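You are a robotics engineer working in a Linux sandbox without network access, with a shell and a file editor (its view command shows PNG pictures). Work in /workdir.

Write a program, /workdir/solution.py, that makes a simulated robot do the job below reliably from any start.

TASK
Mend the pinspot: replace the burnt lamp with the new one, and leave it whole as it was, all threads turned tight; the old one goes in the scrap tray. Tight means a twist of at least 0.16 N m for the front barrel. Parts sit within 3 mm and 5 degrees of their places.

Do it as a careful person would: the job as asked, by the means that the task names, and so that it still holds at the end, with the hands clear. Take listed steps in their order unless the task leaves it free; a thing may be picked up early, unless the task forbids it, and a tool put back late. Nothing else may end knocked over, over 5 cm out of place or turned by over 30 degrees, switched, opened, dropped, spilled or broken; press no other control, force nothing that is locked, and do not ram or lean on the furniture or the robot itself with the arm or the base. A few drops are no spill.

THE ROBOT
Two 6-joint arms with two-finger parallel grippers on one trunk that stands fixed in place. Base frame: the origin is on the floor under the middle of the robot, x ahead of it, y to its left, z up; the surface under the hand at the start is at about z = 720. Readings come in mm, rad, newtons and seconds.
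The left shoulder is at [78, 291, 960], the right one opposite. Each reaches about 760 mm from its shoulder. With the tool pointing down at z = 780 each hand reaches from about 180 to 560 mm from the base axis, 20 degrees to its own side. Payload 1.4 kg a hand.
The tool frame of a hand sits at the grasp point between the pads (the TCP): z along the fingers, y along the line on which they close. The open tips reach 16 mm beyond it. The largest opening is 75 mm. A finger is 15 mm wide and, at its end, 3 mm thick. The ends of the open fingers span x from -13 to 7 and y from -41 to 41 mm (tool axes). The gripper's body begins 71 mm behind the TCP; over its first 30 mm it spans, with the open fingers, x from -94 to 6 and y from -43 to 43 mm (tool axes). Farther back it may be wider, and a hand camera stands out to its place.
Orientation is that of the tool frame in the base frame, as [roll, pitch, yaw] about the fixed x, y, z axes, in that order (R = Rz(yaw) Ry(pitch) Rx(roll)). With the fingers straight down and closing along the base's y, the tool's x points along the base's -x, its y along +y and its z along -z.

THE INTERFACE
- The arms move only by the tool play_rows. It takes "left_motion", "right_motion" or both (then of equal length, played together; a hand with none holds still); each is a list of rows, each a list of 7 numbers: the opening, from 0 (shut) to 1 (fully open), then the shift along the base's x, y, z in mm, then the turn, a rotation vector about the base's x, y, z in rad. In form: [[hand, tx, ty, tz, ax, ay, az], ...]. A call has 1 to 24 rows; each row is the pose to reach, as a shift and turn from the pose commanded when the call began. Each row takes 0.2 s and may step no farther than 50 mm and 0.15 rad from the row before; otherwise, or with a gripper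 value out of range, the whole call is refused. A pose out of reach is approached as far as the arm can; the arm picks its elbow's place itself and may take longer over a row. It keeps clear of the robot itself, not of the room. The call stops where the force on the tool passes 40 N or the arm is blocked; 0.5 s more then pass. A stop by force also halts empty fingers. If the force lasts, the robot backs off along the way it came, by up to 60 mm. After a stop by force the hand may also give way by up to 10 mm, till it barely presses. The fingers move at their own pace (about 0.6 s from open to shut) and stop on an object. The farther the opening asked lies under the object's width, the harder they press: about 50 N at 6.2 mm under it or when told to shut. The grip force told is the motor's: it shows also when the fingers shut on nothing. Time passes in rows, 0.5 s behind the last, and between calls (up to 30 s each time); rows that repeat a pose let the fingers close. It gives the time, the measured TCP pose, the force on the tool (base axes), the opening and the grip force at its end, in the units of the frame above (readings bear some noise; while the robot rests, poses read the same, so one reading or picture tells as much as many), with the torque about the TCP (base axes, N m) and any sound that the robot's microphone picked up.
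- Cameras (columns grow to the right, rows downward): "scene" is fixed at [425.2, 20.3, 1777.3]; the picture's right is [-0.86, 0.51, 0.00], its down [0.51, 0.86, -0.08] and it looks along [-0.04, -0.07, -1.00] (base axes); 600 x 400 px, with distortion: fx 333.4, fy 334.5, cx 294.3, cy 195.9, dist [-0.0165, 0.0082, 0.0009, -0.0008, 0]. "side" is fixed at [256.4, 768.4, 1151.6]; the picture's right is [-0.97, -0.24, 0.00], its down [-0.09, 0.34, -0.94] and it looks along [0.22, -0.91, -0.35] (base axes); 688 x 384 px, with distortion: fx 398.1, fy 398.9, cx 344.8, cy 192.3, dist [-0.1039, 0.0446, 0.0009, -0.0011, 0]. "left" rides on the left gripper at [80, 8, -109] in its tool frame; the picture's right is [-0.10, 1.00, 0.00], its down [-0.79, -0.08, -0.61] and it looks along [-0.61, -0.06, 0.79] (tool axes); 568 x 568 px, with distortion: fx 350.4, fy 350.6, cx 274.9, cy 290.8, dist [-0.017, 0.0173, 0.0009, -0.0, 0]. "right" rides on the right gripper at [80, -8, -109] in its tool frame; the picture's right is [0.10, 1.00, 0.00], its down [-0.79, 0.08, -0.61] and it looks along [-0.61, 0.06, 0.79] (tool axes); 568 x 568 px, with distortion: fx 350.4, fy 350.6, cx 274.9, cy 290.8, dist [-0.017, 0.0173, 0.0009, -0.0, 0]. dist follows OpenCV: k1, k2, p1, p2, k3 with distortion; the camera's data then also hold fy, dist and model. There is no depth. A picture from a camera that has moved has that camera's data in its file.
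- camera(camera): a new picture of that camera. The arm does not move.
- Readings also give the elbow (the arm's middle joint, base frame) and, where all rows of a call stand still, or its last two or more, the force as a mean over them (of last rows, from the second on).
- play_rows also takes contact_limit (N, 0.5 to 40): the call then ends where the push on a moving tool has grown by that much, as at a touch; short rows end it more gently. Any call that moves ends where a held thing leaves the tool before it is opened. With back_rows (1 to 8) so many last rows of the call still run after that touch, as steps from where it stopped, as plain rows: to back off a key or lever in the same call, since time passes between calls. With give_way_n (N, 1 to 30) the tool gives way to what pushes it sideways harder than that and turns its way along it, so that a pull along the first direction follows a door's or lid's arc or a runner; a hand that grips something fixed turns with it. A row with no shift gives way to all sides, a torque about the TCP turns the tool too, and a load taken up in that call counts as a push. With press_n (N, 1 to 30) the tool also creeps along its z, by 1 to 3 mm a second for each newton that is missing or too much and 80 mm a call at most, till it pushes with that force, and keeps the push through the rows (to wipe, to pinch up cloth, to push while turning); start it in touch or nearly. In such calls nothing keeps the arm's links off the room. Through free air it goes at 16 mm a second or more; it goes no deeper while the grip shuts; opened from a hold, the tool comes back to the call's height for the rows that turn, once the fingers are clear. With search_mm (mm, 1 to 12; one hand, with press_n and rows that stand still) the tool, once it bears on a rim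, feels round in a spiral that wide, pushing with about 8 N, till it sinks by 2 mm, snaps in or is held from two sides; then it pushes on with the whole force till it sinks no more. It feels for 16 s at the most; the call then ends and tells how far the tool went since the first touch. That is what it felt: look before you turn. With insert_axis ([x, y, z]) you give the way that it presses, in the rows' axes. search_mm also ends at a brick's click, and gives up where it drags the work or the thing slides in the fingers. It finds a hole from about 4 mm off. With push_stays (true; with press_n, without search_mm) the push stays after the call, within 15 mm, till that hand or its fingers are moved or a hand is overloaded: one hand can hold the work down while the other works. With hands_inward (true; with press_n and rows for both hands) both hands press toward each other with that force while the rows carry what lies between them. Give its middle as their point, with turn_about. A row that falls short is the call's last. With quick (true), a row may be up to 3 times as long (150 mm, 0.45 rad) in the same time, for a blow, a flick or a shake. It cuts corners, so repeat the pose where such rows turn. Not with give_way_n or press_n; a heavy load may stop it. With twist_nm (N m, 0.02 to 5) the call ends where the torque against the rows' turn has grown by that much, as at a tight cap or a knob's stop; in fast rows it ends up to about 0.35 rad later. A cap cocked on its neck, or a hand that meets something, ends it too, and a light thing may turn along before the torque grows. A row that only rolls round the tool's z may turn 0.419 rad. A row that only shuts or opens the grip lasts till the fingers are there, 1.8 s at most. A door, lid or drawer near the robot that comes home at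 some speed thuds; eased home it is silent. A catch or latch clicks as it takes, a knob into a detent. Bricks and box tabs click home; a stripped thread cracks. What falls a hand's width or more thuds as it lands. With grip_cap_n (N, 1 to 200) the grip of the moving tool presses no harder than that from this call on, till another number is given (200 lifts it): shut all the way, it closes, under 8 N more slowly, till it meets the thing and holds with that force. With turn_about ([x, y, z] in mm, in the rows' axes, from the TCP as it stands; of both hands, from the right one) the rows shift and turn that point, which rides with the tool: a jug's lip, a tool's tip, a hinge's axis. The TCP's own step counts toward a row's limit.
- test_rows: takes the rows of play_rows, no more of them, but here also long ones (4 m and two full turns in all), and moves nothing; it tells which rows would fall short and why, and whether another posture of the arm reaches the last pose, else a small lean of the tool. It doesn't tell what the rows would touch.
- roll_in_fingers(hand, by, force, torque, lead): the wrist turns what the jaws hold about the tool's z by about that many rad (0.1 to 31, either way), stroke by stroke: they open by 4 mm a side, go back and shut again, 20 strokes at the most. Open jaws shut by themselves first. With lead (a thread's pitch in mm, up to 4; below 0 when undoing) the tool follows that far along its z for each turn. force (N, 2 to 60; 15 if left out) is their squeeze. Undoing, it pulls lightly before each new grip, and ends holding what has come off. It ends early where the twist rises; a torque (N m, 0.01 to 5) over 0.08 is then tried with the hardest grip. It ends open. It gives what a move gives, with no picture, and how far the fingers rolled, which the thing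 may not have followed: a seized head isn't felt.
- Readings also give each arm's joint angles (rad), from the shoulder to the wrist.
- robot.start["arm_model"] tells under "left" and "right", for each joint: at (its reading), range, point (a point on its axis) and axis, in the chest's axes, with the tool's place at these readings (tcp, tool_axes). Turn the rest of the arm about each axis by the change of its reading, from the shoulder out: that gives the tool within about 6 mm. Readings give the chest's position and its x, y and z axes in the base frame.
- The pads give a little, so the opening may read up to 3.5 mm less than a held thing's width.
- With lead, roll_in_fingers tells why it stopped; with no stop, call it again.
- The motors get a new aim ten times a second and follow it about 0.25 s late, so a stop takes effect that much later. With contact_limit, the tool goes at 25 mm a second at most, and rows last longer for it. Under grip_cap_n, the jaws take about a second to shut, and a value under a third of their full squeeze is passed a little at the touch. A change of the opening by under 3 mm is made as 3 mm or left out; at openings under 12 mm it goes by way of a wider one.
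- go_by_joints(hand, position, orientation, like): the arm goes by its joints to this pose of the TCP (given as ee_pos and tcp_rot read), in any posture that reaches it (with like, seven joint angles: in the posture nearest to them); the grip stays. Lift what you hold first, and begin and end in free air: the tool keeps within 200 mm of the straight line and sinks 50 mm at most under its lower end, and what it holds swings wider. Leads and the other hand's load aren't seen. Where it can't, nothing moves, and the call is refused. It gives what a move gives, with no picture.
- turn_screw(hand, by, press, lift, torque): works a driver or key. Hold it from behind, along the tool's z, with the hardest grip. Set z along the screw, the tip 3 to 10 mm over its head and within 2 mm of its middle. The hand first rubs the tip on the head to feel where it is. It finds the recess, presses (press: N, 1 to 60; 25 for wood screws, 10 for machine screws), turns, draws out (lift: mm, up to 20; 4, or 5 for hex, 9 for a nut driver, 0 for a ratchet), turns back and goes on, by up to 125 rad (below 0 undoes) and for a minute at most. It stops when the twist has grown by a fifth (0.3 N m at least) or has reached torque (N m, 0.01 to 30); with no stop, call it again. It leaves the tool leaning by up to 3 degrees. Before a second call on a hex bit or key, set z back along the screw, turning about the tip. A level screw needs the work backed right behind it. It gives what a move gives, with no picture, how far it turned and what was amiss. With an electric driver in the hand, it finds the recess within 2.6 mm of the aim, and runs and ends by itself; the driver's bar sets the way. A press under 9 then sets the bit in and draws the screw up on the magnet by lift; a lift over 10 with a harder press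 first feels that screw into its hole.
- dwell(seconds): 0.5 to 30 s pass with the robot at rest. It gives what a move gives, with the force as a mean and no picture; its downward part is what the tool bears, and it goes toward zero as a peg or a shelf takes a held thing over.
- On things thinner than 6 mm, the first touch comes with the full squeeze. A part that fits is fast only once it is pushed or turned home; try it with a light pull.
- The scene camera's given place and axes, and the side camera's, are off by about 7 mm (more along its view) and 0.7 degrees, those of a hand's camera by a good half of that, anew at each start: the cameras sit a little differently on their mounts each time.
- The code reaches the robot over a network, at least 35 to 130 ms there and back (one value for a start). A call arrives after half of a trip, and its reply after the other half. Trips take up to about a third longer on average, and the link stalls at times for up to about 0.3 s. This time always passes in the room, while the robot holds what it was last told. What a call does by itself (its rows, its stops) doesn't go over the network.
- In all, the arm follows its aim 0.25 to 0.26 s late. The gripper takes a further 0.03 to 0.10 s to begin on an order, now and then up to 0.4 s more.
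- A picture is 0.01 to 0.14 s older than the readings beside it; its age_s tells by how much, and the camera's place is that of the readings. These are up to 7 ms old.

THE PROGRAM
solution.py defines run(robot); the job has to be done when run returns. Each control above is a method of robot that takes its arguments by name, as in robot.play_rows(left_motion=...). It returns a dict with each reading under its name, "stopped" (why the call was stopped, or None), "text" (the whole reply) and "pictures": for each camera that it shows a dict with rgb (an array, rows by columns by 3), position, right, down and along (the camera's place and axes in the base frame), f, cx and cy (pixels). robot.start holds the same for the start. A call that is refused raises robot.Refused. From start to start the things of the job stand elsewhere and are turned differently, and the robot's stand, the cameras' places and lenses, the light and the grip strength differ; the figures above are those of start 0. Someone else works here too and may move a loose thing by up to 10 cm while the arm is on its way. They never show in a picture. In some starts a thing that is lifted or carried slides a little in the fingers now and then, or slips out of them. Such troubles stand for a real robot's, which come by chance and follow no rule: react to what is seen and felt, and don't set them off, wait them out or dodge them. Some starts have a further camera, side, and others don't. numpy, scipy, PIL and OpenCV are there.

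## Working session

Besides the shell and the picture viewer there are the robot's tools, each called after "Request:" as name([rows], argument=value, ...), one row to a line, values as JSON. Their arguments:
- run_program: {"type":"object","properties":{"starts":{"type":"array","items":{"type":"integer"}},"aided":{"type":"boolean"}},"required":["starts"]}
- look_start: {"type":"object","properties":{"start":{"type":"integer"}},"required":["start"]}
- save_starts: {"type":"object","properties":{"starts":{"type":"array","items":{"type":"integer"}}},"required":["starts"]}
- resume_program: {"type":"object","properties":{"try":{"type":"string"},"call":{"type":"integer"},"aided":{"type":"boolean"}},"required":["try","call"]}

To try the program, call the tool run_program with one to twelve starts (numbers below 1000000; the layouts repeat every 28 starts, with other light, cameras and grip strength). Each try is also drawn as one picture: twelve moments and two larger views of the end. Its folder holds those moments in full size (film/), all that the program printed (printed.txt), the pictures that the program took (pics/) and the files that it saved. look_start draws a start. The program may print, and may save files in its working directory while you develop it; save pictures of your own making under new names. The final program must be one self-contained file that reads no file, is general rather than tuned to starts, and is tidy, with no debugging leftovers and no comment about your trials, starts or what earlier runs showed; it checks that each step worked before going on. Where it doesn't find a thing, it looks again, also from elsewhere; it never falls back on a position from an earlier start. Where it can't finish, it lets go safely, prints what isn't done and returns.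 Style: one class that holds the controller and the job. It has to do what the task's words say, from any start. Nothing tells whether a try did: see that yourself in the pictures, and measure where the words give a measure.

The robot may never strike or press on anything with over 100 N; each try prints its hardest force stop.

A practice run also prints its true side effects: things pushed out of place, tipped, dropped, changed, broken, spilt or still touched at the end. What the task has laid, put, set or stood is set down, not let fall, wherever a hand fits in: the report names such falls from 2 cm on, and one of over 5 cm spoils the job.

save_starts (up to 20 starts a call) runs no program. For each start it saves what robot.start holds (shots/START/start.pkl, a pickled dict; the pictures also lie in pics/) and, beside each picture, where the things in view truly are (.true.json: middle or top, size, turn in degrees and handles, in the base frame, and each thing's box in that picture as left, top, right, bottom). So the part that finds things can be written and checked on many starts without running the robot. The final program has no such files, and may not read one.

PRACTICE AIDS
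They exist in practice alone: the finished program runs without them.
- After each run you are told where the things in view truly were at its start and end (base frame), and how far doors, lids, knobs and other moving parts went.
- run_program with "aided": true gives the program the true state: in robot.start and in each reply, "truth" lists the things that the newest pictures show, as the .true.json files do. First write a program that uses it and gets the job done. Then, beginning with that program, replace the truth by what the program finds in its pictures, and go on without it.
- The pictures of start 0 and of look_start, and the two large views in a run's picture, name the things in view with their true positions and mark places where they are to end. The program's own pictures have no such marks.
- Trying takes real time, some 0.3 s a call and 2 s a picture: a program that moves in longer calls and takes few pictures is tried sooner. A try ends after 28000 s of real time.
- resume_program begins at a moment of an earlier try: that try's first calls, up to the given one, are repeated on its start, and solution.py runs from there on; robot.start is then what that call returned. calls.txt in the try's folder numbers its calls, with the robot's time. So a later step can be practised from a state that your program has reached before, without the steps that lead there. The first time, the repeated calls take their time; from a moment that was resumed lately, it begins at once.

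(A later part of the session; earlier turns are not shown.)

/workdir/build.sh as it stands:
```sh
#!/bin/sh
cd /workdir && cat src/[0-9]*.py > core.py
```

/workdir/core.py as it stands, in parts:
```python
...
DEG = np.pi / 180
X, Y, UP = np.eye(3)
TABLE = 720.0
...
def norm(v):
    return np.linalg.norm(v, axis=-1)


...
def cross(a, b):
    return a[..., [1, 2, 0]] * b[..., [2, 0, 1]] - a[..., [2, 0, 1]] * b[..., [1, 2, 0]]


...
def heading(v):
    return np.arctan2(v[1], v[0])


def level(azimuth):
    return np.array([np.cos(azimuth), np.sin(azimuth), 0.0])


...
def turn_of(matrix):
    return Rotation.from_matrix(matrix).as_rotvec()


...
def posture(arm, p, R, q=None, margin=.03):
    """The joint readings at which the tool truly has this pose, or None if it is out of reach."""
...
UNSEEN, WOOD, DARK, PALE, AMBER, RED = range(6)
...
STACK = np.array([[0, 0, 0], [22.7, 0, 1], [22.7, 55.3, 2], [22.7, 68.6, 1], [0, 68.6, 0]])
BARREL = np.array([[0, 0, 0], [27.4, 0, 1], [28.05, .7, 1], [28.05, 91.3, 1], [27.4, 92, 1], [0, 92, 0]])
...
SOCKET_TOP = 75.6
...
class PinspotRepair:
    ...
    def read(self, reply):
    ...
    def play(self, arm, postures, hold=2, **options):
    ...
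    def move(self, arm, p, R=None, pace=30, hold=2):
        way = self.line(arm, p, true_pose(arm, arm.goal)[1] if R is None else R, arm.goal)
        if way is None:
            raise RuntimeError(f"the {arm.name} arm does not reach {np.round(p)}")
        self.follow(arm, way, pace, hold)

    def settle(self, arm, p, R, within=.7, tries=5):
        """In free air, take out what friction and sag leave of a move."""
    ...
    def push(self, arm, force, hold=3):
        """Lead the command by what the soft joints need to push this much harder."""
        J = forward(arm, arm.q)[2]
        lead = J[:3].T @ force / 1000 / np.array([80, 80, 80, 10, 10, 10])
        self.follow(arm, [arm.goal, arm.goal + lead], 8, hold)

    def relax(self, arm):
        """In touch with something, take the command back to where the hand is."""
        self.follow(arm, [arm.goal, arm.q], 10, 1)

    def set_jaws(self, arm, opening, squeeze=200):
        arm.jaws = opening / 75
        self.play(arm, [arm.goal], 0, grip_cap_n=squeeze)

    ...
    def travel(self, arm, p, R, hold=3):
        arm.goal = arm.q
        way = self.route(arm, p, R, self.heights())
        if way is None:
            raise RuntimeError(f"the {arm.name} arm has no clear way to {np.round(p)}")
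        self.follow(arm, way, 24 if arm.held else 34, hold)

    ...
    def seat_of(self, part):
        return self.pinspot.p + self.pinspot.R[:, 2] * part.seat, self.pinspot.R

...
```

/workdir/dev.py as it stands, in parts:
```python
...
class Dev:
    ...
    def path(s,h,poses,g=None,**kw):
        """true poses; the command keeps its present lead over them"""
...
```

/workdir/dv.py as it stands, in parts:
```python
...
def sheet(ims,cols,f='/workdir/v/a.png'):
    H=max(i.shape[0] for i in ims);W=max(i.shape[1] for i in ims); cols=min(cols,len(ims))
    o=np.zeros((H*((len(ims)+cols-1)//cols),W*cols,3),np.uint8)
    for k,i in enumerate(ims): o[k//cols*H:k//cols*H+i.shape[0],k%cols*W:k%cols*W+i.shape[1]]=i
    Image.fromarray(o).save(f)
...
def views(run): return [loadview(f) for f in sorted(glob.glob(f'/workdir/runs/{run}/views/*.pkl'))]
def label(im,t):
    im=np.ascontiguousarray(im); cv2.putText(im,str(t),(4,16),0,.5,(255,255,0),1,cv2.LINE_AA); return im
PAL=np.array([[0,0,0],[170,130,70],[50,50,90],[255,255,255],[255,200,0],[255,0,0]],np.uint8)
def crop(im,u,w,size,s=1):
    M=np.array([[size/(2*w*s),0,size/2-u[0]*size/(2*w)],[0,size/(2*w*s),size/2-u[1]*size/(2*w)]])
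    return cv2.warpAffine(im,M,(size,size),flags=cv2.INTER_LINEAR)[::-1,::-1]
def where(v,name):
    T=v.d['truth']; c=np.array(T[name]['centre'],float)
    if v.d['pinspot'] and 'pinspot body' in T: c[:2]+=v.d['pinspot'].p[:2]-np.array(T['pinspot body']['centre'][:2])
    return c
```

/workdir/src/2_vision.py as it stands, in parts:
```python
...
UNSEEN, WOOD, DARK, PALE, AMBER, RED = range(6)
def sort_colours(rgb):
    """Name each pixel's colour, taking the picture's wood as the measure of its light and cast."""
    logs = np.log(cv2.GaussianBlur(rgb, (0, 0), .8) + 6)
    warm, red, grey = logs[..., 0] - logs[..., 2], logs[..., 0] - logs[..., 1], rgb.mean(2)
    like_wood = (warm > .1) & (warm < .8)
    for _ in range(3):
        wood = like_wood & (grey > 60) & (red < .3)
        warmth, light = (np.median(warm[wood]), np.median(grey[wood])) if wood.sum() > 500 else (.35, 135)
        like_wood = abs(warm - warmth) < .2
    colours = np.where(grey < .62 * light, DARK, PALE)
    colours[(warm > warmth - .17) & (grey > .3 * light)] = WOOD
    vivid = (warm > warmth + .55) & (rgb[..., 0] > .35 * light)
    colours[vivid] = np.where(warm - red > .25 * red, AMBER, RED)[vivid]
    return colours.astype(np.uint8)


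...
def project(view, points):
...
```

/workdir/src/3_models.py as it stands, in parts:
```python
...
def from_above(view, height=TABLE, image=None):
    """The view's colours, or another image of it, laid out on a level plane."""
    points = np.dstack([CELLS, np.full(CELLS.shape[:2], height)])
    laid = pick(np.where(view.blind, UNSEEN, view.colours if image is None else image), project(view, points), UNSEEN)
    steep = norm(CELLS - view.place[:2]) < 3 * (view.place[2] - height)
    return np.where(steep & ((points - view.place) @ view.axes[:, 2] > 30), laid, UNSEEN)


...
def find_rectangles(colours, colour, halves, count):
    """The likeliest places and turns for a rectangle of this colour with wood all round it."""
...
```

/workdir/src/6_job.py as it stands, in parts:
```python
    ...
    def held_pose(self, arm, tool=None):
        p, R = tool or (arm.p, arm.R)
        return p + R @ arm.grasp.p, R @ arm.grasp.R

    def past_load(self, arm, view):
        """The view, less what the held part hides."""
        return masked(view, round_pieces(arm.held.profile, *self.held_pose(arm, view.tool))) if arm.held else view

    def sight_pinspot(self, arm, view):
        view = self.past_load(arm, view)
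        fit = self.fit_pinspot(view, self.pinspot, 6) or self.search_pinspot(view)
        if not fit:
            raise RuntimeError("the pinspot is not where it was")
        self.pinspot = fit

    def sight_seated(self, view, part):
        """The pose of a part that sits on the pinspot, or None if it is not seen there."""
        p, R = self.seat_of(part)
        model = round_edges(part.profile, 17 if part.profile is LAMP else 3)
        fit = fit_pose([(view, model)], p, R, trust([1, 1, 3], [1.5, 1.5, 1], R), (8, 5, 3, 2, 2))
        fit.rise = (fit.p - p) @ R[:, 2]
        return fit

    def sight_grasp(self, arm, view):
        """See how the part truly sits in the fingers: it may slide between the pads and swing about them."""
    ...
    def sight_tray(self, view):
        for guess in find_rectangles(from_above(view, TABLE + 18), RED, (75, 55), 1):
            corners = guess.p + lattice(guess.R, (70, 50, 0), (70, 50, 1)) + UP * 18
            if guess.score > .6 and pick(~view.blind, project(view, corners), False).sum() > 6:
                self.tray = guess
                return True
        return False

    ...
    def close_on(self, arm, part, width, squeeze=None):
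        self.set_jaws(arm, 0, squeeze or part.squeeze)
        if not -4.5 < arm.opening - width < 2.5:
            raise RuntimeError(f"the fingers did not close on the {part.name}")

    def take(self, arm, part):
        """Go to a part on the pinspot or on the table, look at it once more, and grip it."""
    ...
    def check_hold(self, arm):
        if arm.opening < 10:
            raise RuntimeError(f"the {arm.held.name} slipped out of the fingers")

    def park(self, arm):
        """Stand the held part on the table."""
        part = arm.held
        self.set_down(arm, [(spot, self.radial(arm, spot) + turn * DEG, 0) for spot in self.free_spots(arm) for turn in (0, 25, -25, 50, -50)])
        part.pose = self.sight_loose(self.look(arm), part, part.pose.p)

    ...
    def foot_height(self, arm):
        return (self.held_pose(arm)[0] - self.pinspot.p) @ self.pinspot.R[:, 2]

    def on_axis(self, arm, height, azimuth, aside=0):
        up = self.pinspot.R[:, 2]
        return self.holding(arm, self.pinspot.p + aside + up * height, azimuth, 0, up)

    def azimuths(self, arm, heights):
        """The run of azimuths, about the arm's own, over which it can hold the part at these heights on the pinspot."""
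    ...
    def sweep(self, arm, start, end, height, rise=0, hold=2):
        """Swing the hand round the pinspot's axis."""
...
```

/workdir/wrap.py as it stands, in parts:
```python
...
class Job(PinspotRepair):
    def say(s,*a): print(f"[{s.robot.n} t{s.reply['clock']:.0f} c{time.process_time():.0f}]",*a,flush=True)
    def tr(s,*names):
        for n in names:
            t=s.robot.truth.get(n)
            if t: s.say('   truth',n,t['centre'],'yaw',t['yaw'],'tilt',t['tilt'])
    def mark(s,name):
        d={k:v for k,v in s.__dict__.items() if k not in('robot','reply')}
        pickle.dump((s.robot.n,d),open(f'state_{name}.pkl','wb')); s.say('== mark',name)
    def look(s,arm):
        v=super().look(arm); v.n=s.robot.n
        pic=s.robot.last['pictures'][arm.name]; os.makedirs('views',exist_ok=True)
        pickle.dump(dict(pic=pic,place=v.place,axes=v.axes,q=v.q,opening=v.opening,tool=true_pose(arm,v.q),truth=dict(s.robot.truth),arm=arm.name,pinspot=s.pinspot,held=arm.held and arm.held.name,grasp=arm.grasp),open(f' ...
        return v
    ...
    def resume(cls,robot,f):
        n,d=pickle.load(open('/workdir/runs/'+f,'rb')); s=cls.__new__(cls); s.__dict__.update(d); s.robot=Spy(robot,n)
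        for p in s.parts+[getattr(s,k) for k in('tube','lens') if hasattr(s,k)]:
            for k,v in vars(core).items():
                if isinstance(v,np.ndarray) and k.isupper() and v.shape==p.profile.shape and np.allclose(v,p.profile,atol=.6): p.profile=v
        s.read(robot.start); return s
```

Request:
run_program(starts=[0,8,11,1], aided=true)

```text
start 0: the program ran to its end; ended at 125 s after 69 calls; force stops 0; side effects: none; picture: runs/021_start0/film.png
truly, at the start (base frame, mm): amber filter lens middle [405.0, 30.0, 848.0], turned -90.0 degrees; new lamp middle [422.0, 278.0, 734.0], turned -62.0 degrees; front barrel middle [405.0, 30.0, 826.0], turned -90.0 degrees; scrap tray top [408.0, -300.0, 724.0], turned -52.0 degrees; pinspot body middle [405.0, 30.0, 758.0], turned -90.0 degrees; lamp block middle [326.0, 314.0, 729.0], turned -77.0 degrees; scrap tray middle [408.0, -300.0, 736.0], turned -52.0 degrees
truly, at the end (base frame, mm): amber filter lens middle [405.0, 30.0, 848.0], turned -90.0 degrees; new lamp middle [422.0, 278.0, 734.0], turned -62.0 degrees; front barrel middle [405.0, 30.0, 826.0], turned -90.0 degrees; scrap tray top [408.0, -300.0, 724.0], turned -52.0 degrees; pinspot body middle [405.0, 30.0, 758.0], turned -90.0 degrees; lamp block middle [326.0, 314.0, 729.0], turned -77.0 degrees; scrap tray middle [408.0, -300.0, 736.0], turned -52.0 degrees; pinspot leaflet middle [725.0, 77.0, 853.0], turned -102.0 degrees
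[10 t17 c1] left mount [  78.9    0.8 -107. ] 0.74
[26 t46 c5] joints [ 0.2  0.2  0.1 -4.7 -1.9 -2.1] [0.  0.  2.4] [0.8 1.3 2.  1.9 1.4 1.3 1.2] [421.8  20.8 720. ] -1.4
[38 t69 c9] lamp [439.  251.1 727. ] [0.  1.  0.3]
[47 t84 c9] right mount [  79.    -7.9 -110.7] 0.75
[61 t109 c12] joints [-1.  -0.1 -0.2 -1.8  1.2  3.7] [ 0.1 -5.1  0.2] [1.1 1.2 1.1 1.3 1.1 1.9 0.9] [421.8  20.8 720. ] -1.4
[69 t125 c15] tray namespace(p=array([ 435., -306.,  720.]), R=array([[ 0.4,  0.9,  0. ],
       [-0.9,  0.4,  0. ],
       [ 0. ,  0. ,  1. ]]), score=np.float32(0.6020749)) block [340.8 313.2 718.4]
[69 t125 c15] == mark cal

start 8: the program ran to its end; ended at 150 s after 79 calls; force stops 0; side effects: none; picture: runs/021_start8/film.png
truly, at the start (base frame, mm): amber filter lens middle [455.0, 30.0, 848.0], turned -90.0 degrees; new lamp middle [618.0, 90.0, 734.0], turned -52.0 degrees; front barrel middle [455.0, 30.0, 826.0], turned -90.0 degrees; scrap tray top [460.0, -256.0, 724.0], turned -82.0 degrees; pinspot body middle [455.0, 30.0, 758.0], turned -90.0 degrees; scrap tray middle [460.0, -256.0, 736.0], turned -82.0 degrees; lamp block middle [595.0, 304.0, 729.0], turned -106.0 degrees
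truly, at the end (base frame, mm): amber filter lens middle [455.0, 30.0, 848.0], turned -90.0 degrees; new lamp middle [618.0, 90.0, 734.0], turned -52.0 degrees; front barrel middle [455.0, 30.0, 826.0], turned -90.0 degrees; scrap tray top [460.0, -256.0, 724.0], turned -82.0 degrees; pinspot body middle [455.0, 30.0, 758.0], turned -90.0 degrees; scrap tray middle [460.0, -256.0, 736.0], turned -82.0 degrees; pinspot leaflet middle [776.0, 5.0, 853.0], turned -86.0 degrees; lamp block middle [595.0, 304.0, 729.0], turned -106.0 degrees
[10 t18 c1] left mount [  79.3    5.8 -105.2] 0.79
[32 t59 c7] joints [ 0.  -0.3  0.2  4.   0.2 -1.2] [-0.  -0.  -4.1] [0.9 1.3 0.8 0.8 1.3 1.2 0.8] [439.4  29.4 720. ] 0.1
[48 t91 c12] lamp [591.6  69.8 727.6] [0.6 0.8 0.3]
[57 t107 c13] right mount [  80.3   -8.2 -108.7] 0.71
[71 t133 c16] joints [-0.5  0.   0.1 -0.4 -1.7 -0.1] [-19.   -4.3   0.1] [1.1 1.  1.  1.5 1.  1.4 1.3] [439.4  29.4 720. ] 0.1
[79 t150 c19] tray None block [572.9 298.7 719.8]
[79 t150 c19] == mark cal

start 11: the program ran to its end; ended at 147 s after 77 calls; force stops 0; side effects: none; picture: runs/021_start11/film.png
truly, at the start (base frame, mm): amber filter lens middle [505.0, -70.0, 848.0], turned -90.0 degrees; new lamp middle [455.0, 43.0, 733.0], turned -106.0 degrees; front barrel middle [505.0, -70.0, 826.0], turned -90.0 degrees; scrap tray top [441.0, -392.0, 724.0], turned -61.0 degrees; pinspot body middle [505.0, -70.0, 758.0], turned -90.0 degrees; scrap tray middle [441.0, -392.0, 736.0], turned -61.0 degrees; lamp block middle [504.0, 214.0, 729.0], turned -99.0 degrees
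truly, at the end (base frame, mm): amber filter lens middle [505.0, -70.0, 848.0], turned -90.0 degrees; new lamp middle [455.0, 43.0, 733.0], turned -106.0 degrees; front barrel middle [505.0, -70.0, 826.0], turned -90.0 degrees; scrap tray top [441.0, -392.0, 724.0], turned -61.0 degrees; pinspot body middle [505.0, -70.0, 758.0], turned -90.0 degrees; pinspot leaflet middle [738.0, -52.0, 853.0], turned -88.0 degrees; scrap tray middle [441.0, -392.0, 736.0], turned -61.0 degrees; lamp block middle [504.0, 214.0, 729.0], turned -99.0 degrees
[10 t18 c1] left mount [  76.     6.8 -104.9] 0.73
[34 t65 c8] joints [-0.3 -0.3  0.8  3.7  1.3  4.1] [ 0.   0.  -1.5] [1.9 2.  1.4 1.1 2.6 1.5 3. ] [493.9 -67.2 720. ] 0.5
[46 t89 c12] lamp [447.5  23.5 727.6] [-0.3  0.9  0.3]
[55 t105 c13] right mount [  78.1   -9.7 -111.5] 0.62
[69 t131 c16] joints [ 0.4  0.2  0.  -0.2 -2.1  0.3] [-10.   -8.7   2. ] [1.2 1.2 1.5 1.2 1.3 1.8 0.9] [493.9 -67.2 720. ] 0.5
[77 t147 c18] tray None block [485.5 211.8 720.5]
[77 t147 c18] == mark cal

start 1: the program ran to its end; ended at 128 s after 69 calls; force stops 0; side effects: none; picture: runs/021_start1/film.png
truly, at the start (base frame, mm): amber filter lens middle [455.0, -20.0, 848.0], turned -90.0 degrees; new lamp middle [438.0, 264.0, 733.0], turned 97.0 degrees; front barrel middle [455.0, -20.0, 826.0], turned -90.0 degrees; scrap tray top [390.0, -321.0, 724.0], turned -61.0 degrees; lamp block middle [398.0, 225.0, 729.0], turned -118.0 degrees; pinspot body middle [455.0, -20.0, 758.0], turned -90.0 degrees; scrap tray middle [390.0, -321.0, 736.0], turned -61.0 degrees; pinspot leaflet middle [679.0, -52.0, 853.0], turned -94.0 degrees
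truly, at the end (base frame, mm): amber filter lens middle [455.0, -20.0, 848.0], turned -90.0 degrees; new lamp middle [438.0, 264.0, 733.0], turned 97.0 degrees; front barrel middle [455.0, -20.0, 826.0], turned -90.0 degrees; scrap tray top [390.0, -321.0, 724.0], turned -61.0 degrees; pinspot body middle [455.0, -20.0, 758.0], turned -90.0 degrees; pinspot leaflet middle [679.0, -52.0, 853.0], turned -94.0 degrees; scrap tray middle [390.0, -321.0, 736.0], turned -61.0 degrees; lamp block middle [398.0, 225.0, 729.0], turned -118.0 degrees
[10 t18 c1] left mount [  82.8    7.3 -114.8] 0.74
[26 t47 c5] joints [ 0.1 -0.1  0.4 -0.5  1.5  2.2] [0.  0.  2.7] [0.9 1.4 1.  1.4 0.7 0.8 0.8] [459.4 -19.5 720. ] 0.2
[38 t71 c9] lamp [423.2 283.9 727. ] [ 0.6 -0.7  0.3]
[47 t85 c9] right mount [  84.1   -7.1 -110.6] 0.68
[61 t111 c12] joints [ 0.7 -0.2  0.2  0.8  0.2  4.1] [ 9.4 -7.6  0.2] [1.3 1.5 1.2 1.4 1.1 1.9 1.2] [459.4 -19.5 720. ] 0.2
[69 t128 c15] tray namespace(p=array([ 396., -315.,  720.]), R=array([[ 0.5,  0.9,  0. ],
       [-0.9,  0.5,  0. ],
       [ 0. ,  0. ,  1. ]]), score=np.float32(0.6153644)) block [400.4 221.9 720. ]
[69 t128 c15] == mark cal
```

```bash
cd /workdir; cat > t20.py <<'E'
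from dv import *
ims=[]
for run in ['021_start0','021_start8','021_start11','021_start1']:
  for v in views(run)[-4:-1]:
    c=where(v,'scrap tray'); u=project(v,c); w=130*350/norm(c-v.place)
    r=[find_rectangles(from_above(v,TABLE+h),RED,(75,55),1) for h in (10,18,26)]
    print(run,v.name,c,[(g[0].p[:2],round(heading(g[0].R[:,0])/DEG),round(float(g[0].score),2)) for g in r if g])
    ims+=[label(crop(v.rgb,u,w,230),run+' '+v.name),crop(PAL[v.colours],u,w,230)]
sheet(ims,6)
E
python t20.py
```

```text
021_start0 063 [ 424.76 -309.21  736.  ] [(array([ 438., -306.]), -65, 0.59), (array([ 435., -306.]), -65, 0.6), (array([ 429., -300.]), -65, 0.6)]
021_start0 065 [ 424.76 -309.21  736.  ] [(array([ 402., -300.]), 40, 0.37), (array([ 396., -303.]), 35, 0.37), (array([ 417., -315.]), -55, 0.41)]
021_start0 067 [ 424.76 -309.21  736.  ] [(array([ 429., -318.]), -55, 0.47), (array([ 423., -315.]), -55, 0.51), (array([ 420., -312.]), -55, 0.54)]
021_start8 073 [ 444.37 -256.63  736.  ] [(array([432.,  24.]), -90, 0.36), (array([426.,  18.]), -90, 0.38), (array([423.,  15.]), -90, 0.39)]
021_start8 075 [ 444.37 -256.63  736.  ] [(array([ 453., -282.]), 10, 0.51), (array([ 444., -282.]), 10, 0.49), (array([ 438., -261.]), -80, 0.5)]
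021_start8 077 [ 444.37 -256.63  736.  ] [(array([ 441., -258.]), -80, 0.33)]
021_start11 071 [ 429.86 -389.22  736.  ] [(array([ 414., -375.]), 30, 0.42), (array([ 432., -381.]), -60, 0.41), (array([ 426., -378.]), -60, 0.4)]
021_start11 073 [ 429.86 -389.22  736.  ] [(array([ 420., -375.]), 25, 0.4), (array([ 423., -369.]), 15, 0.4), (array([ 429., -387.]), -60, 0.41)]
021_start11 075 [ 429.86 -389.22  736.  ] [(array([ 411., -381.]), 30, 0.37), (array([ 438., -396.]), -60, 0.38), (array([ 435., -393.]), -60, 0.45)]
021_start1 063 [ 394.39 -320.51  736.  ] [(array([ 402., -315.]), -60, 0.62), (array([ 396., -315.]), -60, 0.62), (array([ 393., -315.]), -60, 0.63)]
021_start1 065 [ 394.39 -320.51  736.  ] [(array([ 384., -306.]), 30, 0.35), (array([ 375., -312.]), 30, 0.35), (array([ 396., -324.]), -60, 0.39)]
021_start1 067 [ 394.39 -320.51  736.  ] [(array([ 408., -324.]), -60, 0.45), (array([ 402., -324.]), -60, 0.47), (array([ 399., -321.]), -60, 0.47)]
```

View /workdir/v/a.png

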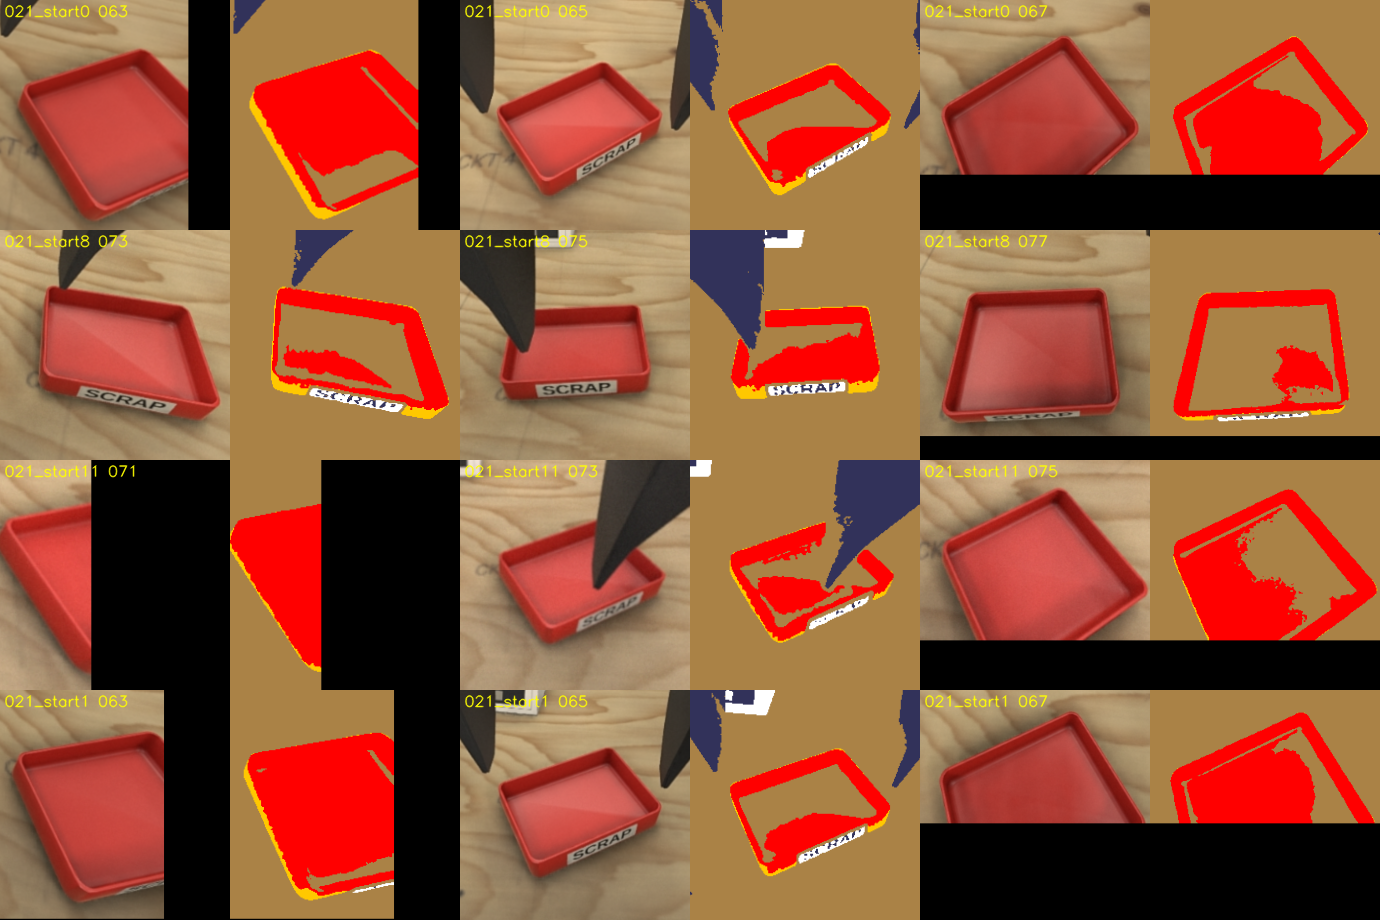

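```bash
cd /workdir; python - <<'E'
s=open('src/2_vision.py').read()
a=s.index('    like_wood = (warm > .1)'); b=s.index('    return colours.astype')
s=s[:a]+'''    like_wood = (warm > .1) & (warm < .8)
    for _ in range(3):
        wood = like_wood & (grey > 60) & (red < .3)
        warmth, redness, light = (np.median(x[wood]) for x in (warm, red, grey)) if wood.sum() > 500 else (.35, .12, 135)
        like_wood = abs(warm - warmth) < .2
    colours = np.where(grey < .62 * light, DARK, PALE)
    colours[(warm > warmth - .17) & (grey > .3 * light)] = WOOD
    lit = rgb[..., 0] > .35 * light
    colours[lit & (warm > warmth + .55)] = AMBER
    colours[lit & (red > redness + .25) & (warm - warmth < 1.3 * (red - redness))] = RED
'''+s[b:]
open('src/2_vision.py','w').write(s)
E
cat >> src/6_job.py <<'E'

    def turn_barrel(self, arm, start, end, lead, squeeze):
        """One stroke: open the fingers, swing to the start, grip the barrel and turn it to the end."""
        height = self.foot_height(arm)
        self.relax(arm)
        self.set_jaws(arm, 75)
        arm.goal = arm.q
        self.sweep(arm, self.azimuth(arm), start, self.barrel.seat + 2)
        self.settle(arm, *self.on_axis(arm, self.barrel.seat + 2, start), 1, 2)
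        self.close_on(arm, self.barrel, 2 * BARREL[2, 0], squeeze)
        self.sweep(arm, start, end, self.foot_height(arm) + lead / 2, lead / 2)

    def azimuth(self, arm):
        return heading(cross(arm.R[:, 1], UP))

    def lift_off(self, arm, part):
        """Draw the held part straight up until its foot clears what it covers."""
        below = [other for other in self.fitted if other is not part]
        clear = max([SOCKET_TOP] + [other.seat + other.profile[-1, 1] for other in below]) + 14
        run = self.azimuths(arm, (part.seat, clear + 10))
        start, end = self.azimuth(arm), run[len(run) // 2]
        self.sweep(arm, start, end, self.foot_height(arm) + 2, 6)
        self.move(arm, *self.on_axis(arm, clear, end), 8)
        self.fitted = below
        self.check_hold(arm)

    def unscrew(self, arm):
        self.take(arm, self.barrel)
        run = self.azimuths(arm, (self.barrel.seat, self.barrel.seat + 12))
        turned = 0
        while turned < 12 * np.pi:
            self.turn_barrel(arm, run[0], run[-1], 3, self.barrel.squeeze)
            turned += run[-1] - run[0]
            before = self.foot_height(arm)
            self.push(arm, 3 * UP)
            self.say('stroke', turned / DEG, before, self.foot_height(arm) - before, arm.force, arm.opening); self.tr('front barrel')
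            if self.foot_height(arm) > before + 4:
                return self.lift_off(arm, self.barrel)
        raise RuntimeError("the front barrel does not come off")

    def line_up(self, arm, height, azimuth):
        """Bring the held part's foot to this height over the pinspot, on the axis of what it is to meet."""
        for _ in range(3):
            view = self.look(arm)
            self.check_hold(arm)
            g = self.sight_grasp(arm, view)
            self.sight_pinspot(arm, view)
            aside = 0
            if arm.held is self.barrel:
                fit = self.sight_seated(self.past_load(arm, view), self.stack)
                aside = fit.p + fit.R[:, 2] * STACK[-1, 1] - self.seat_of(self.stack)[0]
                aside = aside - self.pinspot.R[:, 2] * (aside @ self.pinspot.R[:, 2])
                self.say('stack', fit.score, fit.rise, aside)
            p, R = self.on_axis(arm, height, azimuth, aside)
            self.say('line up', p - arm.p, turn_of(R @ arm.R.T) / DEG, 'grasp', round(g.score, 2), arm.grasp.p, 'pin', round(self.pinspot.score, 2), self.pinspot.p, self.pinspot.R[:2, 2] / DEG)
            self.tr(arm.held.name, 'pinspot body', 'amber filter lens')
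            if norm((p - arm.p)[:2]) < .6 and abs(p[2] - arm.p[2]) < 2:
                break
            self.settle(arm, p, R, .4)
        return aside

    def lower_on(self, arm, depth):
        """Lower the held part over or into its place until its foot is at this height, feeling round where it catches."""
        part = arm.held
        entry = max([SOCKET_TOP] + [other.seat + other.profile[-1, 1] for other in self.fitted])
        run = self.azimuths(arm, (part.seat, entry + 25))
        azimuth = run[len(run) // 2]
        self.travel(arm, *self.on_axis(arm, entry + 25, azimuth))
        self.check_hold(arm)
        self.sight_grasp(arm, self.look(arm))
        for _ in range(4):
            arm.goal = arm.q
            self.move(arm, *self.on_axis(arm, entry + 6, azimuth), 8)
            aside = self.line_up(arm, entry + 4, azimuth)
            arm.goal, caught = arm.q, 0
            while caught < 3:
                before = self.foot_height(arm)
                p, R = self.on_axis(arm, max(before - 11, part.seat - 9), azimuth, aside)
                if caught:
                    share = np.linspace(0, 1, 23)
                    way = [p + level(5 * np.pi * s + caught * 2) * s * (1.5 + 1.5 * caught) for s in share] + [p]
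                    self.play(arm, [posture(arm, place, R, arm.q, -.05) for place in way], 0)
                else:
                    self.move(arm, p, R, 4)
                self.say('lower', caught, round(before, 1), round(self.foot_height(arm), 1), arm.force, (self.held_pose(arm)[0] - self.pinspot.p)[:2])
                self.check_hold(arm)
                if self.foot_height(arm) < depth:
                    return
                caught = caught + 1 if before - self.foot_height(arm) < 3 or self.foot_height(arm) > entry - 2 else 0
            self.relax(arm)
        raise RuntimeError(f"the {part.name} does not go into its place")
E
./build.sh; python t20.py | cut -c1-200
cat > solution.py <<'E'
import sys; sys.path.insert(0,'/workdir')
from wrap import *
def run(robot):
    J=Job.resume(robot,'021_start0/state_cal.pkl'); a=J.right
    J.unscrew(a); J.mark('off')
    J.park(a); J.say('parked',J.barrel.pose); J.tr('front barrel'); J.mark('parked')
    J.take(a,J.barrel); J.move(a,a.p+UP*30,pace=10); J.mark('taken')
    J.lower_on(a,J.barrel.seat+9); J.mark('on')
E
cat runs/021_start0/calls.txt | tail -3
```

```text
021_start0 063 [ 424.76 -309.21  736.  ] [(array([ 420., -303.]), -50, 0.64), (array([ 414., -303.]), -50, 0.67), (array([ 411., -303.]), -50, 0.7)]
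021_start0 065 [ 424.76 -309.21  736.  ] [(array([ 438., -345.]), 35, 0.58), (array([ 429., -312.]), -55, 0.57), (array([ 417., -315.]), -50, 0.66)]
021_start0 067 [ 424.76 -309.21  736.  ] [(array([ 429., -315.]), -55, 0.64), (array([ 426., -315.]), -55, 0.69), (array([ 420., -312.]), -55, 0.72)]
021_start8 073 [ 444.37 -256.63  736.  ] [(array([ 456., -291.]), 0, 0.6), (array([ 450., -261.]), -75, 0.63), (array([ 444., -261.]), -80, 0.73)]
021_start8 075 [ 444.37 -256.63  736.  ] [(array([ 447., -285.]), 10, 0.64), (array([ 438., -285.]), 10, 0.63), (array([ 441., -261.]), -80, 0.63)]
021_start8 077 [ 444.37 -256.63  736.  ] [(array([ 447., -258.]), -85, 0.68), (array([ 444., -258.]), -85, 0.79), (array([ 444., -258.]), -85, 0.87)]
021_start11 071 [ 429.86 -389.22  736.  ] [(array([ 414., -372.]), 30, 0.44), (array([ 408., -369.]), 30, 0.43), (array([ 402., -366.]), 30, 0.41)]
021_start11 073 [ 429.86 -389.22  736.  ] [(array([ 423., -372.]), 25, 0.63), (array([ 420., -369.]), 20, 0.61), (array([ 408., -372.]), 25, 0.6)]
021_start11 075 [ 429.86 -389.22  736.  ] [(array([ 447., -402.]), -60, 0.64), (array([ 441., -396.]), -60, 0.7), (array([ 435., -393.]), -60, 0.74)]
021_start1 063 [ 394.39 -320.51  736.  ] [(array([ 402., -315.]), -60, 0.62), (array([ 396., -312.]), -60, 0.64), (array([ 393., -312.]), -60, 0.66)]
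021_start1 065 [ 394.39 -320.51  736.  ] [(array([ 384., -306.]), 30, 0.61), (array([ 405., -321.]), -60, 0.65), (array([ 396., -324.]), -60, 0.73)]
021_start1 067 [ 394.39 -320.51  736.  ] [(array([ 408., -327.]), -60, 0.6), (array([ 405., -324.]), -60, 0.6), (array([ 399., -324.]), -60, 0.6)]
67 121.0 s camera
68 125.0 s play_rows
69 125.0 s camera
```

Request:
resume_program(try="runs/021_start0", call=69, aided=true)

```text
start 0: the program crashed; ended at 489 s after 157 calls; force stops 0; side effects: ps barrel is still touched; picture: runs/022_start0/film.png
truly, at the start (base frame, mm): amber filter lens middle [405.0, 30.0, 848.0], turned -90.0 degrees; new lamp middle [422.0, 278.0, 734.0], turned -62.0 degrees; front barrel middle [405.0, 30.0, 826.0], turned -90.0 degrees; scrap tray top [408.0, -300.0, 724.0], turned -52.0 degrees; pinspot body middle [405.0, 30.0, 758.0], turned -90.0 degrees; lamp block middle [326.0, 314.0, 729.0], turned -77.0 degrees; scrap tray middle [408.0, -300.0, 736.0], turned -52.0 degrees
truly, at the end (base frame, mm): amber filter lens middle [405.0, 32.0, 848.0], turned -85.0 degrees; new lamp middle [422.0, 278.0, 734.0], turned -62.0 degrees; front barrel middle [405.0, 32.0, 835.0], turned -52.0 degrees; scrap tray top [408.0, -300.0, 724.0], turned -52.0 degrees; pinspot body middle [405.0, 30.0, 758.0], turned -90.0 degrees; lamp block middle [326.0, 314.0, 729.0], turned -77.0 degrees; pinspot leaflet middle [725.0, 77.0, 853.0], turned -102.0 degrees; scrap tray middle [408.0, -300.0, 736.0], turned -52.0 degrees
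815494 [-3.4 -2.6 -3.3] 55.2
[128 t259 c2]    truth front barrel [405.0, 30.0, 830.0] yaw -37.0 tilt 0
[136 t279 c2] stroke 910.0000000000002 62.812809524557395 0.4709481402840794 [ 0.4  2.  -0.8] 54.0
[136 t279 c2]    truth front barrel [405.0, 30.0, 831.0] yaw 93.0 tilt 0
[145 t300 c2] stroke 1040.0000000000002 61.952784080710686 0.35665719359661807 [-2.5 -1.2 -2.8] 55.2
[145 t300 c2]    truth front barrel [405.0, 30.0, 832.0] yaw -137.0 tilt 0
[155 t322 c2] stroke 1170.0000000000002 61.91887929673602 3.681657198134573 [-1.1 -0.3 -2.1] 55.6
[155 t322 c2]    truth front barrel [406.0, 31.0, 836.0] yaw -7.0 tilt 1
[164 t343 c2] stroke 1300.0000000000002 59.94693061306694 1.3695344565686582 [ 0.6 -0.8 -1.4] 54.0
[164 t343 c2]    truth front barrel [405.0, 31.0, 833.0] yaw 122.0 tilt 1
[173 t364 c3] stroke 1430.0000000000005 60.546730769961464 3.192356880749074 [ 0.2  0.2 -1.5] 55.2
[173 t364 c3]    truth front barrel [405.0, 31.0, 835.0] yaw -110.0 tilt 1
[182 t385 c3] stroke 1560.0000000000005 60.07513899372654 1.578538615266723 [ 1.3  1.3 -1.6] 55.6
[182 t385 c3]    truth front barrel [405.0, 31.0, 833.0] yaw 20.0 tilt 1
[190 t405 c3] stroke 1690.0000000000005 61.59699584170315 3.410378550618219 [-0.7 -0.3 -2.2] 54.0
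[190 t405 c3]    truth front barrel [406.0, 32.0, 835.0] yaw 152.0 tilt 1
[199 t426 c3] stroke 1820.0000000000005 60.56696510767123 2.486831743853074 [ 1.7  0.8 -1.2] 55.2
[199 t426 c3]    truth front barrel [406.0, 31.0, 835.0] yaw -80.0 tilt 1
[209 t448 c3] stroke 1950.0000000000005 59.296856193535625 1.2785997727291445 [-0.2 -0.4 -0.7] 55.6
[209 t448 c3]    truth front barrel [405.0, 31.0, 833.0] yaw 49.0 tilt 1
[217 t468 c3] stroke 2080.0000000000005 61.24735358002522 3.4874940892016753 [-0.1  0.  -2.3] 54.4
[217 t468 c3]    truth front barrel [406.0, 32.0, 836.0] yaw 180.0 tilt 1
[226 t489 c4] stroke 2210.0000000000005 61.35718051146037 2.3829356807507764 [-0.7 -0.6 -2. ] 54.8
[226 t489 c4]    truth front barrel [405.0, 32.0, 835.0] yaw -52.0 tilt 1
Traceback (most recent call last):
  File "solution.py", line 5, in run
    J.unscrew(a); J.mark('off')
    ~~~~~~~~~^^^
  File "/workdir/core.py", line 1114, in unscrew
    raise RuntimeError("the front barrel does not come off")
RuntimeError: the front barrel does not come off
```

```bash
cd /workdir; python - <<'E'
s=open('src/6_job.py').read()
s=s.replace('''            self.push(arm, 3 * UP)
''','''            self.move(arm, arm.p + UP * 14, pace=8)
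''').replace('> before + 4:','> before + 5:').replace("self.say('stroke', turned / DEG, before, self.foot_height(arm) - before,","self.say('stroke', round(turned / DEG), round(before,1), round(self.foot_height(arm) - before,1),")
s=s.replace('from_above(view, TABLE + 18), RED','from_above(view, TABLE + 28), RED')
open('src/6_job.py','w').write(s)
E
./build.sh
```

```text
(no output)
```

Request:
resume_program(try="runs/021_start0", call=69, aided=true)

```text
start 0: the program crashed; ended at 388 s after 115 calls; force stops 0; side effects: none; picture: runs/023_start0/film.png
truly, at the start (base frame, mm): amber filter lens middle [405.0, 30.0, 848.0], turned -90.0 degrees; new lamp middle [422.0, 278.0, 734.0], turned -62.0 degrees; front barrel middle [405.0, 30.0, 826.0], turned -90.0 degrees; scrap tray top [408.0, -300.0, 724.0], turned -52.0 degrees; pinspot body middle [405.0, 30.0, 758.0], turned -90.0 degrees; lamp block middle [326.0, 314.0, 729.0], turned -77.0 degrees; scrap tray middle [408.0, -300.0, 736.0], turned -52.0 degrees
truly, at the end (base frame, mm): lens tube middle [401.0, 30.0, 817.0], turned -69.0 degrees; amber filter lens middle [401.0, 29.0, 848.0], turned -79.0 degrees; new lamp middle [422.0, 278.0, 734.0], turned -62.0 degrees; front barrel middle [405.0, -128.0, 766.0], turned 114.0 degrees; scrap tray top [408.0, -300.0, 724.0], turned -52.0 degrees; pinspot body middle [401.0, 30.0, 758.0], turned -86.0 degrees; scrap tray middle [408.0, -300.0, 736.0], turned -52.0 degrees; lamp block middle [326.0, 314.0, 729.0], turned -77.0 degrees; pinspot leaflet middle [725.0, 77.0, 853.0], turned -102.0 degrees
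[85 t156 c1] stroke 130 60.2 0.2 [-6.6 -3.7 -3.9] 53.8
[85 t156 c1]    truth front barrel [405.0, 30.0, 827.0] yaw 34.0 tilt 0
[94 t176 c1] stroke 260 62.7 0.5 [ 0.1  0.9 -5.3] 55.2
[94 t176 c1]    truth front barrel [405.0, 30.0, 828.0] yaw 162.0 tilt 0
[104 t198 c1] stroke 390 61.0 0.4 [-3.1 -0.8 -4.2] 55.2
[104 t198 c1]    truth front barrel [405.0, 30.0, 828.0] yaw -66.0 tilt 0
[113 t219 c2] stroke 520 59.0 0.2 [-0.5  0.5 -4.4] 54.0
[113 t219 c2]    truth front barrel [405.0, 30.0, 829.0] yaw 64.0 tilt 0
[123 t242 c2] stroke 650 58.3 0.5 [-1.2 -0.7 -5.3] 55.2
[123 t242 c2]    truth front barrel [405.0, 30.0, 830.0] yaw -167.0 tilt 0
[132 t263 c2] stroke 780 59.8 0.5 [-3.4 -1.1 -4.4] 55.2
[132 t263 c2]    truth front barrel [405.0, 30.0, 830.0] yaw -36.0 tilt 0
[140 t282 c2] stroke 910 61.5 0.5 [-4.5 -0.9 -5.9] 54.0
[140 t282 c2]    truth front barrel [405.0, 30.0, 831.0] yaw 94.0 tilt 0
[148 t302 c2] stroke 1040 62.2 0.4 [ 0.7  1.4 -4.4] 55.2
[148 t302 c2]    truth front barrel [405.0, 30.0, 832.0] yaw -137.0 tilt 0
[157 t322 c2] stroke 1170 61.1 2.2 [ 0.8  0.1 -2.5] 55.4
[157 t322 c2]    truth front barrel [405.0, 30.0, 834.0] yaw -6.0 tilt 2
[165 t342 c2] stroke 1300 64.5 4.9 [-0.8  1.  -2.2] 54.0
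[165 t342 c2]    truth front barrel [403.0, 29.0, 839.0] yaw 123.0 tilt 2
[174 t364 c3] stroke 1430 62.8 5.1 [ 0.2 -0.6 -2.4] 50.4
[174 t364 c3]    truth front barrel [401.0, 26.0, 840.0] yaw -164.0 tilt 4
[176 t372 c3] == mark off
[184 t388 c4] parked None
[184 t388 c4]    truth front barrel [405.0, -128.0, 766.0] yaw 114.0 tilt 0
[184 t388 c4] == mark parked
Traceback (most recent call last):
  File "solution.py", line 7, in run
    J.take(a,J.barrel); J.move(a,a.p+UP*30,pace=10); J.mark('taken')
    ~~~~~~^^^^^^^^^^^^
  File "/workdir/core.py", line 953, in take
    p, R = self.seat_of(part) if part in self.fitted else (part.pose.p, part.pose.R)
                                                           ^^^^^^^^^^^
AttributeError: 'NoneType' object has no attribute 'p'
```

```bash
cd /workdir; cut -c1-220 runs/023_start0/printed.txt
```

```text
[85 t156 c1] stroke 130 60.2 0.2 [-6.6 -3.7 -3.9] 53.8
[85 t156 c1]    truth front barrel [405.0, 30.0, 827.0] yaw 34.0 tilt 0
[94 t176 c1] stroke 260 62.7 0.5 [ 0.1  0.9 -5.3] 55.2
[94 t176 c1]    truth front barrel [405.0, 30.0, 828.0] yaw 162.0 tilt 0
[104 t198 c1] stroke 390 61.0 0.4 [-3.1 -0.8 -4.2] 55.2
[104 t198 c1]    truth front barrel [405.0, 30.0, 828.0] yaw -66.0 tilt 0
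[113 t219 c2] stroke 520 59.0 0.2 [-0.5  0.5 -4.4] 54.0
[113 t219 c2]    truth front barrel [405.0, 30.0, 829.0] yaw 64.0 tilt 0
[123 t242 c2] stroke 650 58.3 0.5 [-1.2 -0.7 -5.3] 55.2
[123 t242 c2]    truth front barrel [405.0, 30.0, 830.0] yaw -167.0 tilt 0
[132 t263 c2] stroke 780 59.8 0.5 [-3.4 -1.1 -4.4] 55.2
[132 t263 c2]    truth front barrel [405.0, 30.0, 830.0] yaw -36.0 tilt 0
[140 t282 c2] stroke 910 61.5 0.5 [-4.5 -0.9 -5.9] 54.0
[140 t282 c2]    truth front barrel [405.0, 30.0, 831.0] yaw 94.0 tilt 0
[148 t302 c2] stroke 1040 62.2 0.4 [ 0.7  1.4 -4.4] 55.2
[148 t302 c2]    truth front barrel [405.0, 30.0, 832.0] yaw -137.0 tilt 0
[157 t322 c2] stroke 1170 61.1 2.2 [ 0.8  0.1 -2.5] 55.4
[157 t322 c2]    truth front barrel [405.0, 30.0, 834.0] yaw -6.0 tilt 2
[165 t342 c2] stroke 1300 64.5 4.9 [-0.8  1.  -2.2] 54.0
[165 t342 c2]    truth front barrel [403.0, 29.0, 839.0] yaw 123.0 tilt 2
[174 t364 c3] stroke 1430 62.8 5.1 [ 0.2 -0.6 -2.4] 50.4
[174 t364 c3]    truth front barrel [401.0, 26.0, 840.0] yaw -164.0 tilt 4
[176 t372 c3] == mark off
[184 t388 c4] parked None
[184 t388 c4]    truth front barrel [405.0, -128.0, 766.0] yaw 114.0 tilt 0
[184 t388 c4] == mark parked
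Traceback (most recent call last):
  File "solution.py", line 7, in run
    J.take(a,J.barrel); J.move(a,a.p+UP*30,pace=10); J.mark('taken')
    ~~~~~~^^^^^^^^^^^^
  File "/workdir/core.py", line 953, in take
    p, R = self.seat_of(part) if part in self.fitted else (part.pose.p, part.pose.R)
                                                           ^^^^^^^^^^^
AttributeError: 'NoneType' object has no attribute 'p'
```

```bash
cd /workdir; cat > solution.py <<'E'
import sys; sys.path.insert(0,'/workdir')
from wrap import *
def run(robot):
    J=Job.resume(robot,'021_start0/state_cal.pkl'); a=J.right
    J.barrel.squeeze=45
    J.take(a,J.barrel)
    def st(t):
        J.look(a); T=J.robot.truth
        J.say(t,a.p,round(J.azimuth(a)/DEG,1),a.force,np.array(J.robot.lastmove['right_ft_torque'])*100,T['pinspot body']['centre'],T['pinspot body']['yaw'],T['pinspot body']['tilt'],T['front barrel']['yaw'],[l for l in J.reply['text'].split('\n') if 'heard' in l])
    J.robot.lastmove=J.reply
    az=J.azimuth(a); h=J.foot_height(a)
    for k in range(8):
        J.sweep(a,az,az-2*DEG,h,0,3); az-=2*DEG; J.robot.lastmove=J.reply; st(f'twist {k}')
    J.relax(a); z=a.p[2]
    for k in range(9):
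        J.push(a,3*UP); J.robot.lastmove=J.reply; st(f'pull {3*k+3}')
        if a.p[2]>z+6: break
E
```

```text
(no output)
```

Request:
resume_program(try="runs/021_start0", call=69, aided=true)

```text
start 0: the program ran to its end; ended at 170 s after 41 calls; force stops 0; side effects: ps barrel is still touched; picture: runs/024_start0/film.png
truly, at the start (base frame, mm): amber filter lens middle [405.0, 30.0, 848.0], turned -90.0 degrees; new lamp middle [422.0, 278.0, 734.0], turned -62.0 degrees; front barrel middle [405.0, 30.0, 826.0], turned -90.0 degrees; scrap tray top [408.0, -300.0, 724.0], turned -52.0 degrees; pinspot body middle [405.0, 30.0, 758.0], turned -90.0 degrees; lamp block middle [326.0, 314.0, 729.0], turned -77.0 degrees; scrap tray middle [408.0, -300.0, 736.0], turned -52.0 degrees
truly, at the end (base frame, mm): amber filter lens middle [405.0, 32.0, 854.0], turned -100.0 degrees; new lamp middle [422.0, 278.0, 734.0], turned -62.0 degrees; front barrel middle [404.0, 33.0, 833.0], turned -100.0 degrees; scrap tray top [408.0, -300.0, 724.0], turned -52.0 degrees; pinspot body middle [405.0, 34.0, 764.0], turned -100.0 degrees; lamp block middle [326.0, 314.0, 729.0], turned -77.0 degrees; pinspot leaflet middle [725.0, 77.0, 853.0], turned -102.0 degrees; scrap tray middle [408.0, -300.0, 736.0], turned -52.0 degrees
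[79 t140 c1] twist 0 [420.8  19.1 835.9] 41.5 [ 0.4 -1.6  0.3] [ 8. -6. 35.] [405.0, 30.0, 758.0] -90.0 0 -90.0 []
[81 t142 c1] twist 1 [420.6  19.3 835.9] 41.4 [ 0.9 -2.6 -0.5] [13.  2. 68.] [405.0, 30.0, 758.0] -90.0 0 -90.0 []
[83 t143 c1] twist 2 [420.   19.8 835.9] 40.6 [ 0.8 -2.7  0.6] [ 8. 10. 86.] [405.0, 30.0, 758.0] -91.0 0 -91.0 []
[85 t144 c1] twist 3 [419.4  20.3 835.9] 39.3 [ 0.8 -3.1  1.1] [30.  1. 97.] [404.0, 30.0, 758.0] -92.0 0 -92.0 []
[87 t146 c1] twist 4 [418.4  20.1 835.9] 37.3 [ 2.5 -0.9  0.8] [11. 16. 98.] [403.0, 30.0, 758.0] -94.0 0 -94.0 []
[89 t148 c2] twist 5 [418.2  20.  835.9] 35.0 [-0.6 -2.4  0.8] [12. 12. 96.] [402.0, 31.0, 758.0] -96.0 0 -96.0 []
[91 t149 c2] twist 6 [417.9  19.9 836.2] 33.0 [ 0.  -1.4  1. ] [ 3.  4. 88.] [402.0, 31.0, 758.0] -98.0 0 -98.0 []
[93 t150 c2] twist 7 [417.6  19.8 836.2] 31.2 [ 0.8 -0.5  0. ] [ 8.  5. 97.] [401.0, 31.0, 758.0] -100.0 0 -100.0 []
[96 t154 c2] pull 3 [418.   19.7 836.6] 31.5 [-1.3 -0.5 -2.4] [-3. -5.  7.] [401.0, 31.0, 758.0] -100.0 0 -100.0 []
[98 t156 c2] pull 6 [418.3  19.7 836.8] 31.5 [-0.2  0.8 -4.1] [-10.   3.   3.] [401.0, 31.0, 758.0] -100.0 0 -100.0 []
[100 t159 c2] pull 9 [418.5  20.1 837.2] 31.5 [-1.8 -0.7 -6.5] [ 1. -3.  7.] [401.0, 31.0, 758.0] -100.0 0 -100.0 []
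[102 t161 c2] pull 12 [418.7  20.5 837.6] 31.5 [ 1.   1.6 -9.7] [-12.   6.   6.] [401.0, 31.0, 758.0] -100.0 0 -100.0 []
[104 t163 c2] pull 15 [419.   20.8 838. ] 31.5 [ -1.7  -1.9 -14.3] [-2. -6.  3.] [401.0, 31.0, 758.0] -100.0 0 -100.0 []
[106 t166 c2] pull 18 [419.5  21.  838.8] 31.4 [  0.5   1.6 -16.1] [ 2. -5.  1.] [401.0, 31.0, 758.0] -100.0 0 -100.0 []
[108 t168 c2] pull 21 [419.5  21.5 840. ] 31.2 [  0.7   1.9 -18.1] [-5.  4.  1.] [401.0, 31.0, 759.0] -100.0 0 -100.0 []
[110 t170 c2] pull 24 [422.1  23.7 845.7] 31.1 [  2.1   0.7 -18.8] [-4.  3.  4.] [405.0, 34.0, 764.0] -100.0 1 -100.0 []
```

```bash
cd /workdir; cat > t21.py <<'E'
from dv import *
V=views('023_start0'); ims=[]
for v in V: ims+=[label(v.rgb[::-1,::-1],v.name),PAL[v.colours][::-1,::-1]]
sheet([cv2.resize(i,(400,400)) for i in ims],4)
E
python t21.py
```

```text
(no output)
```

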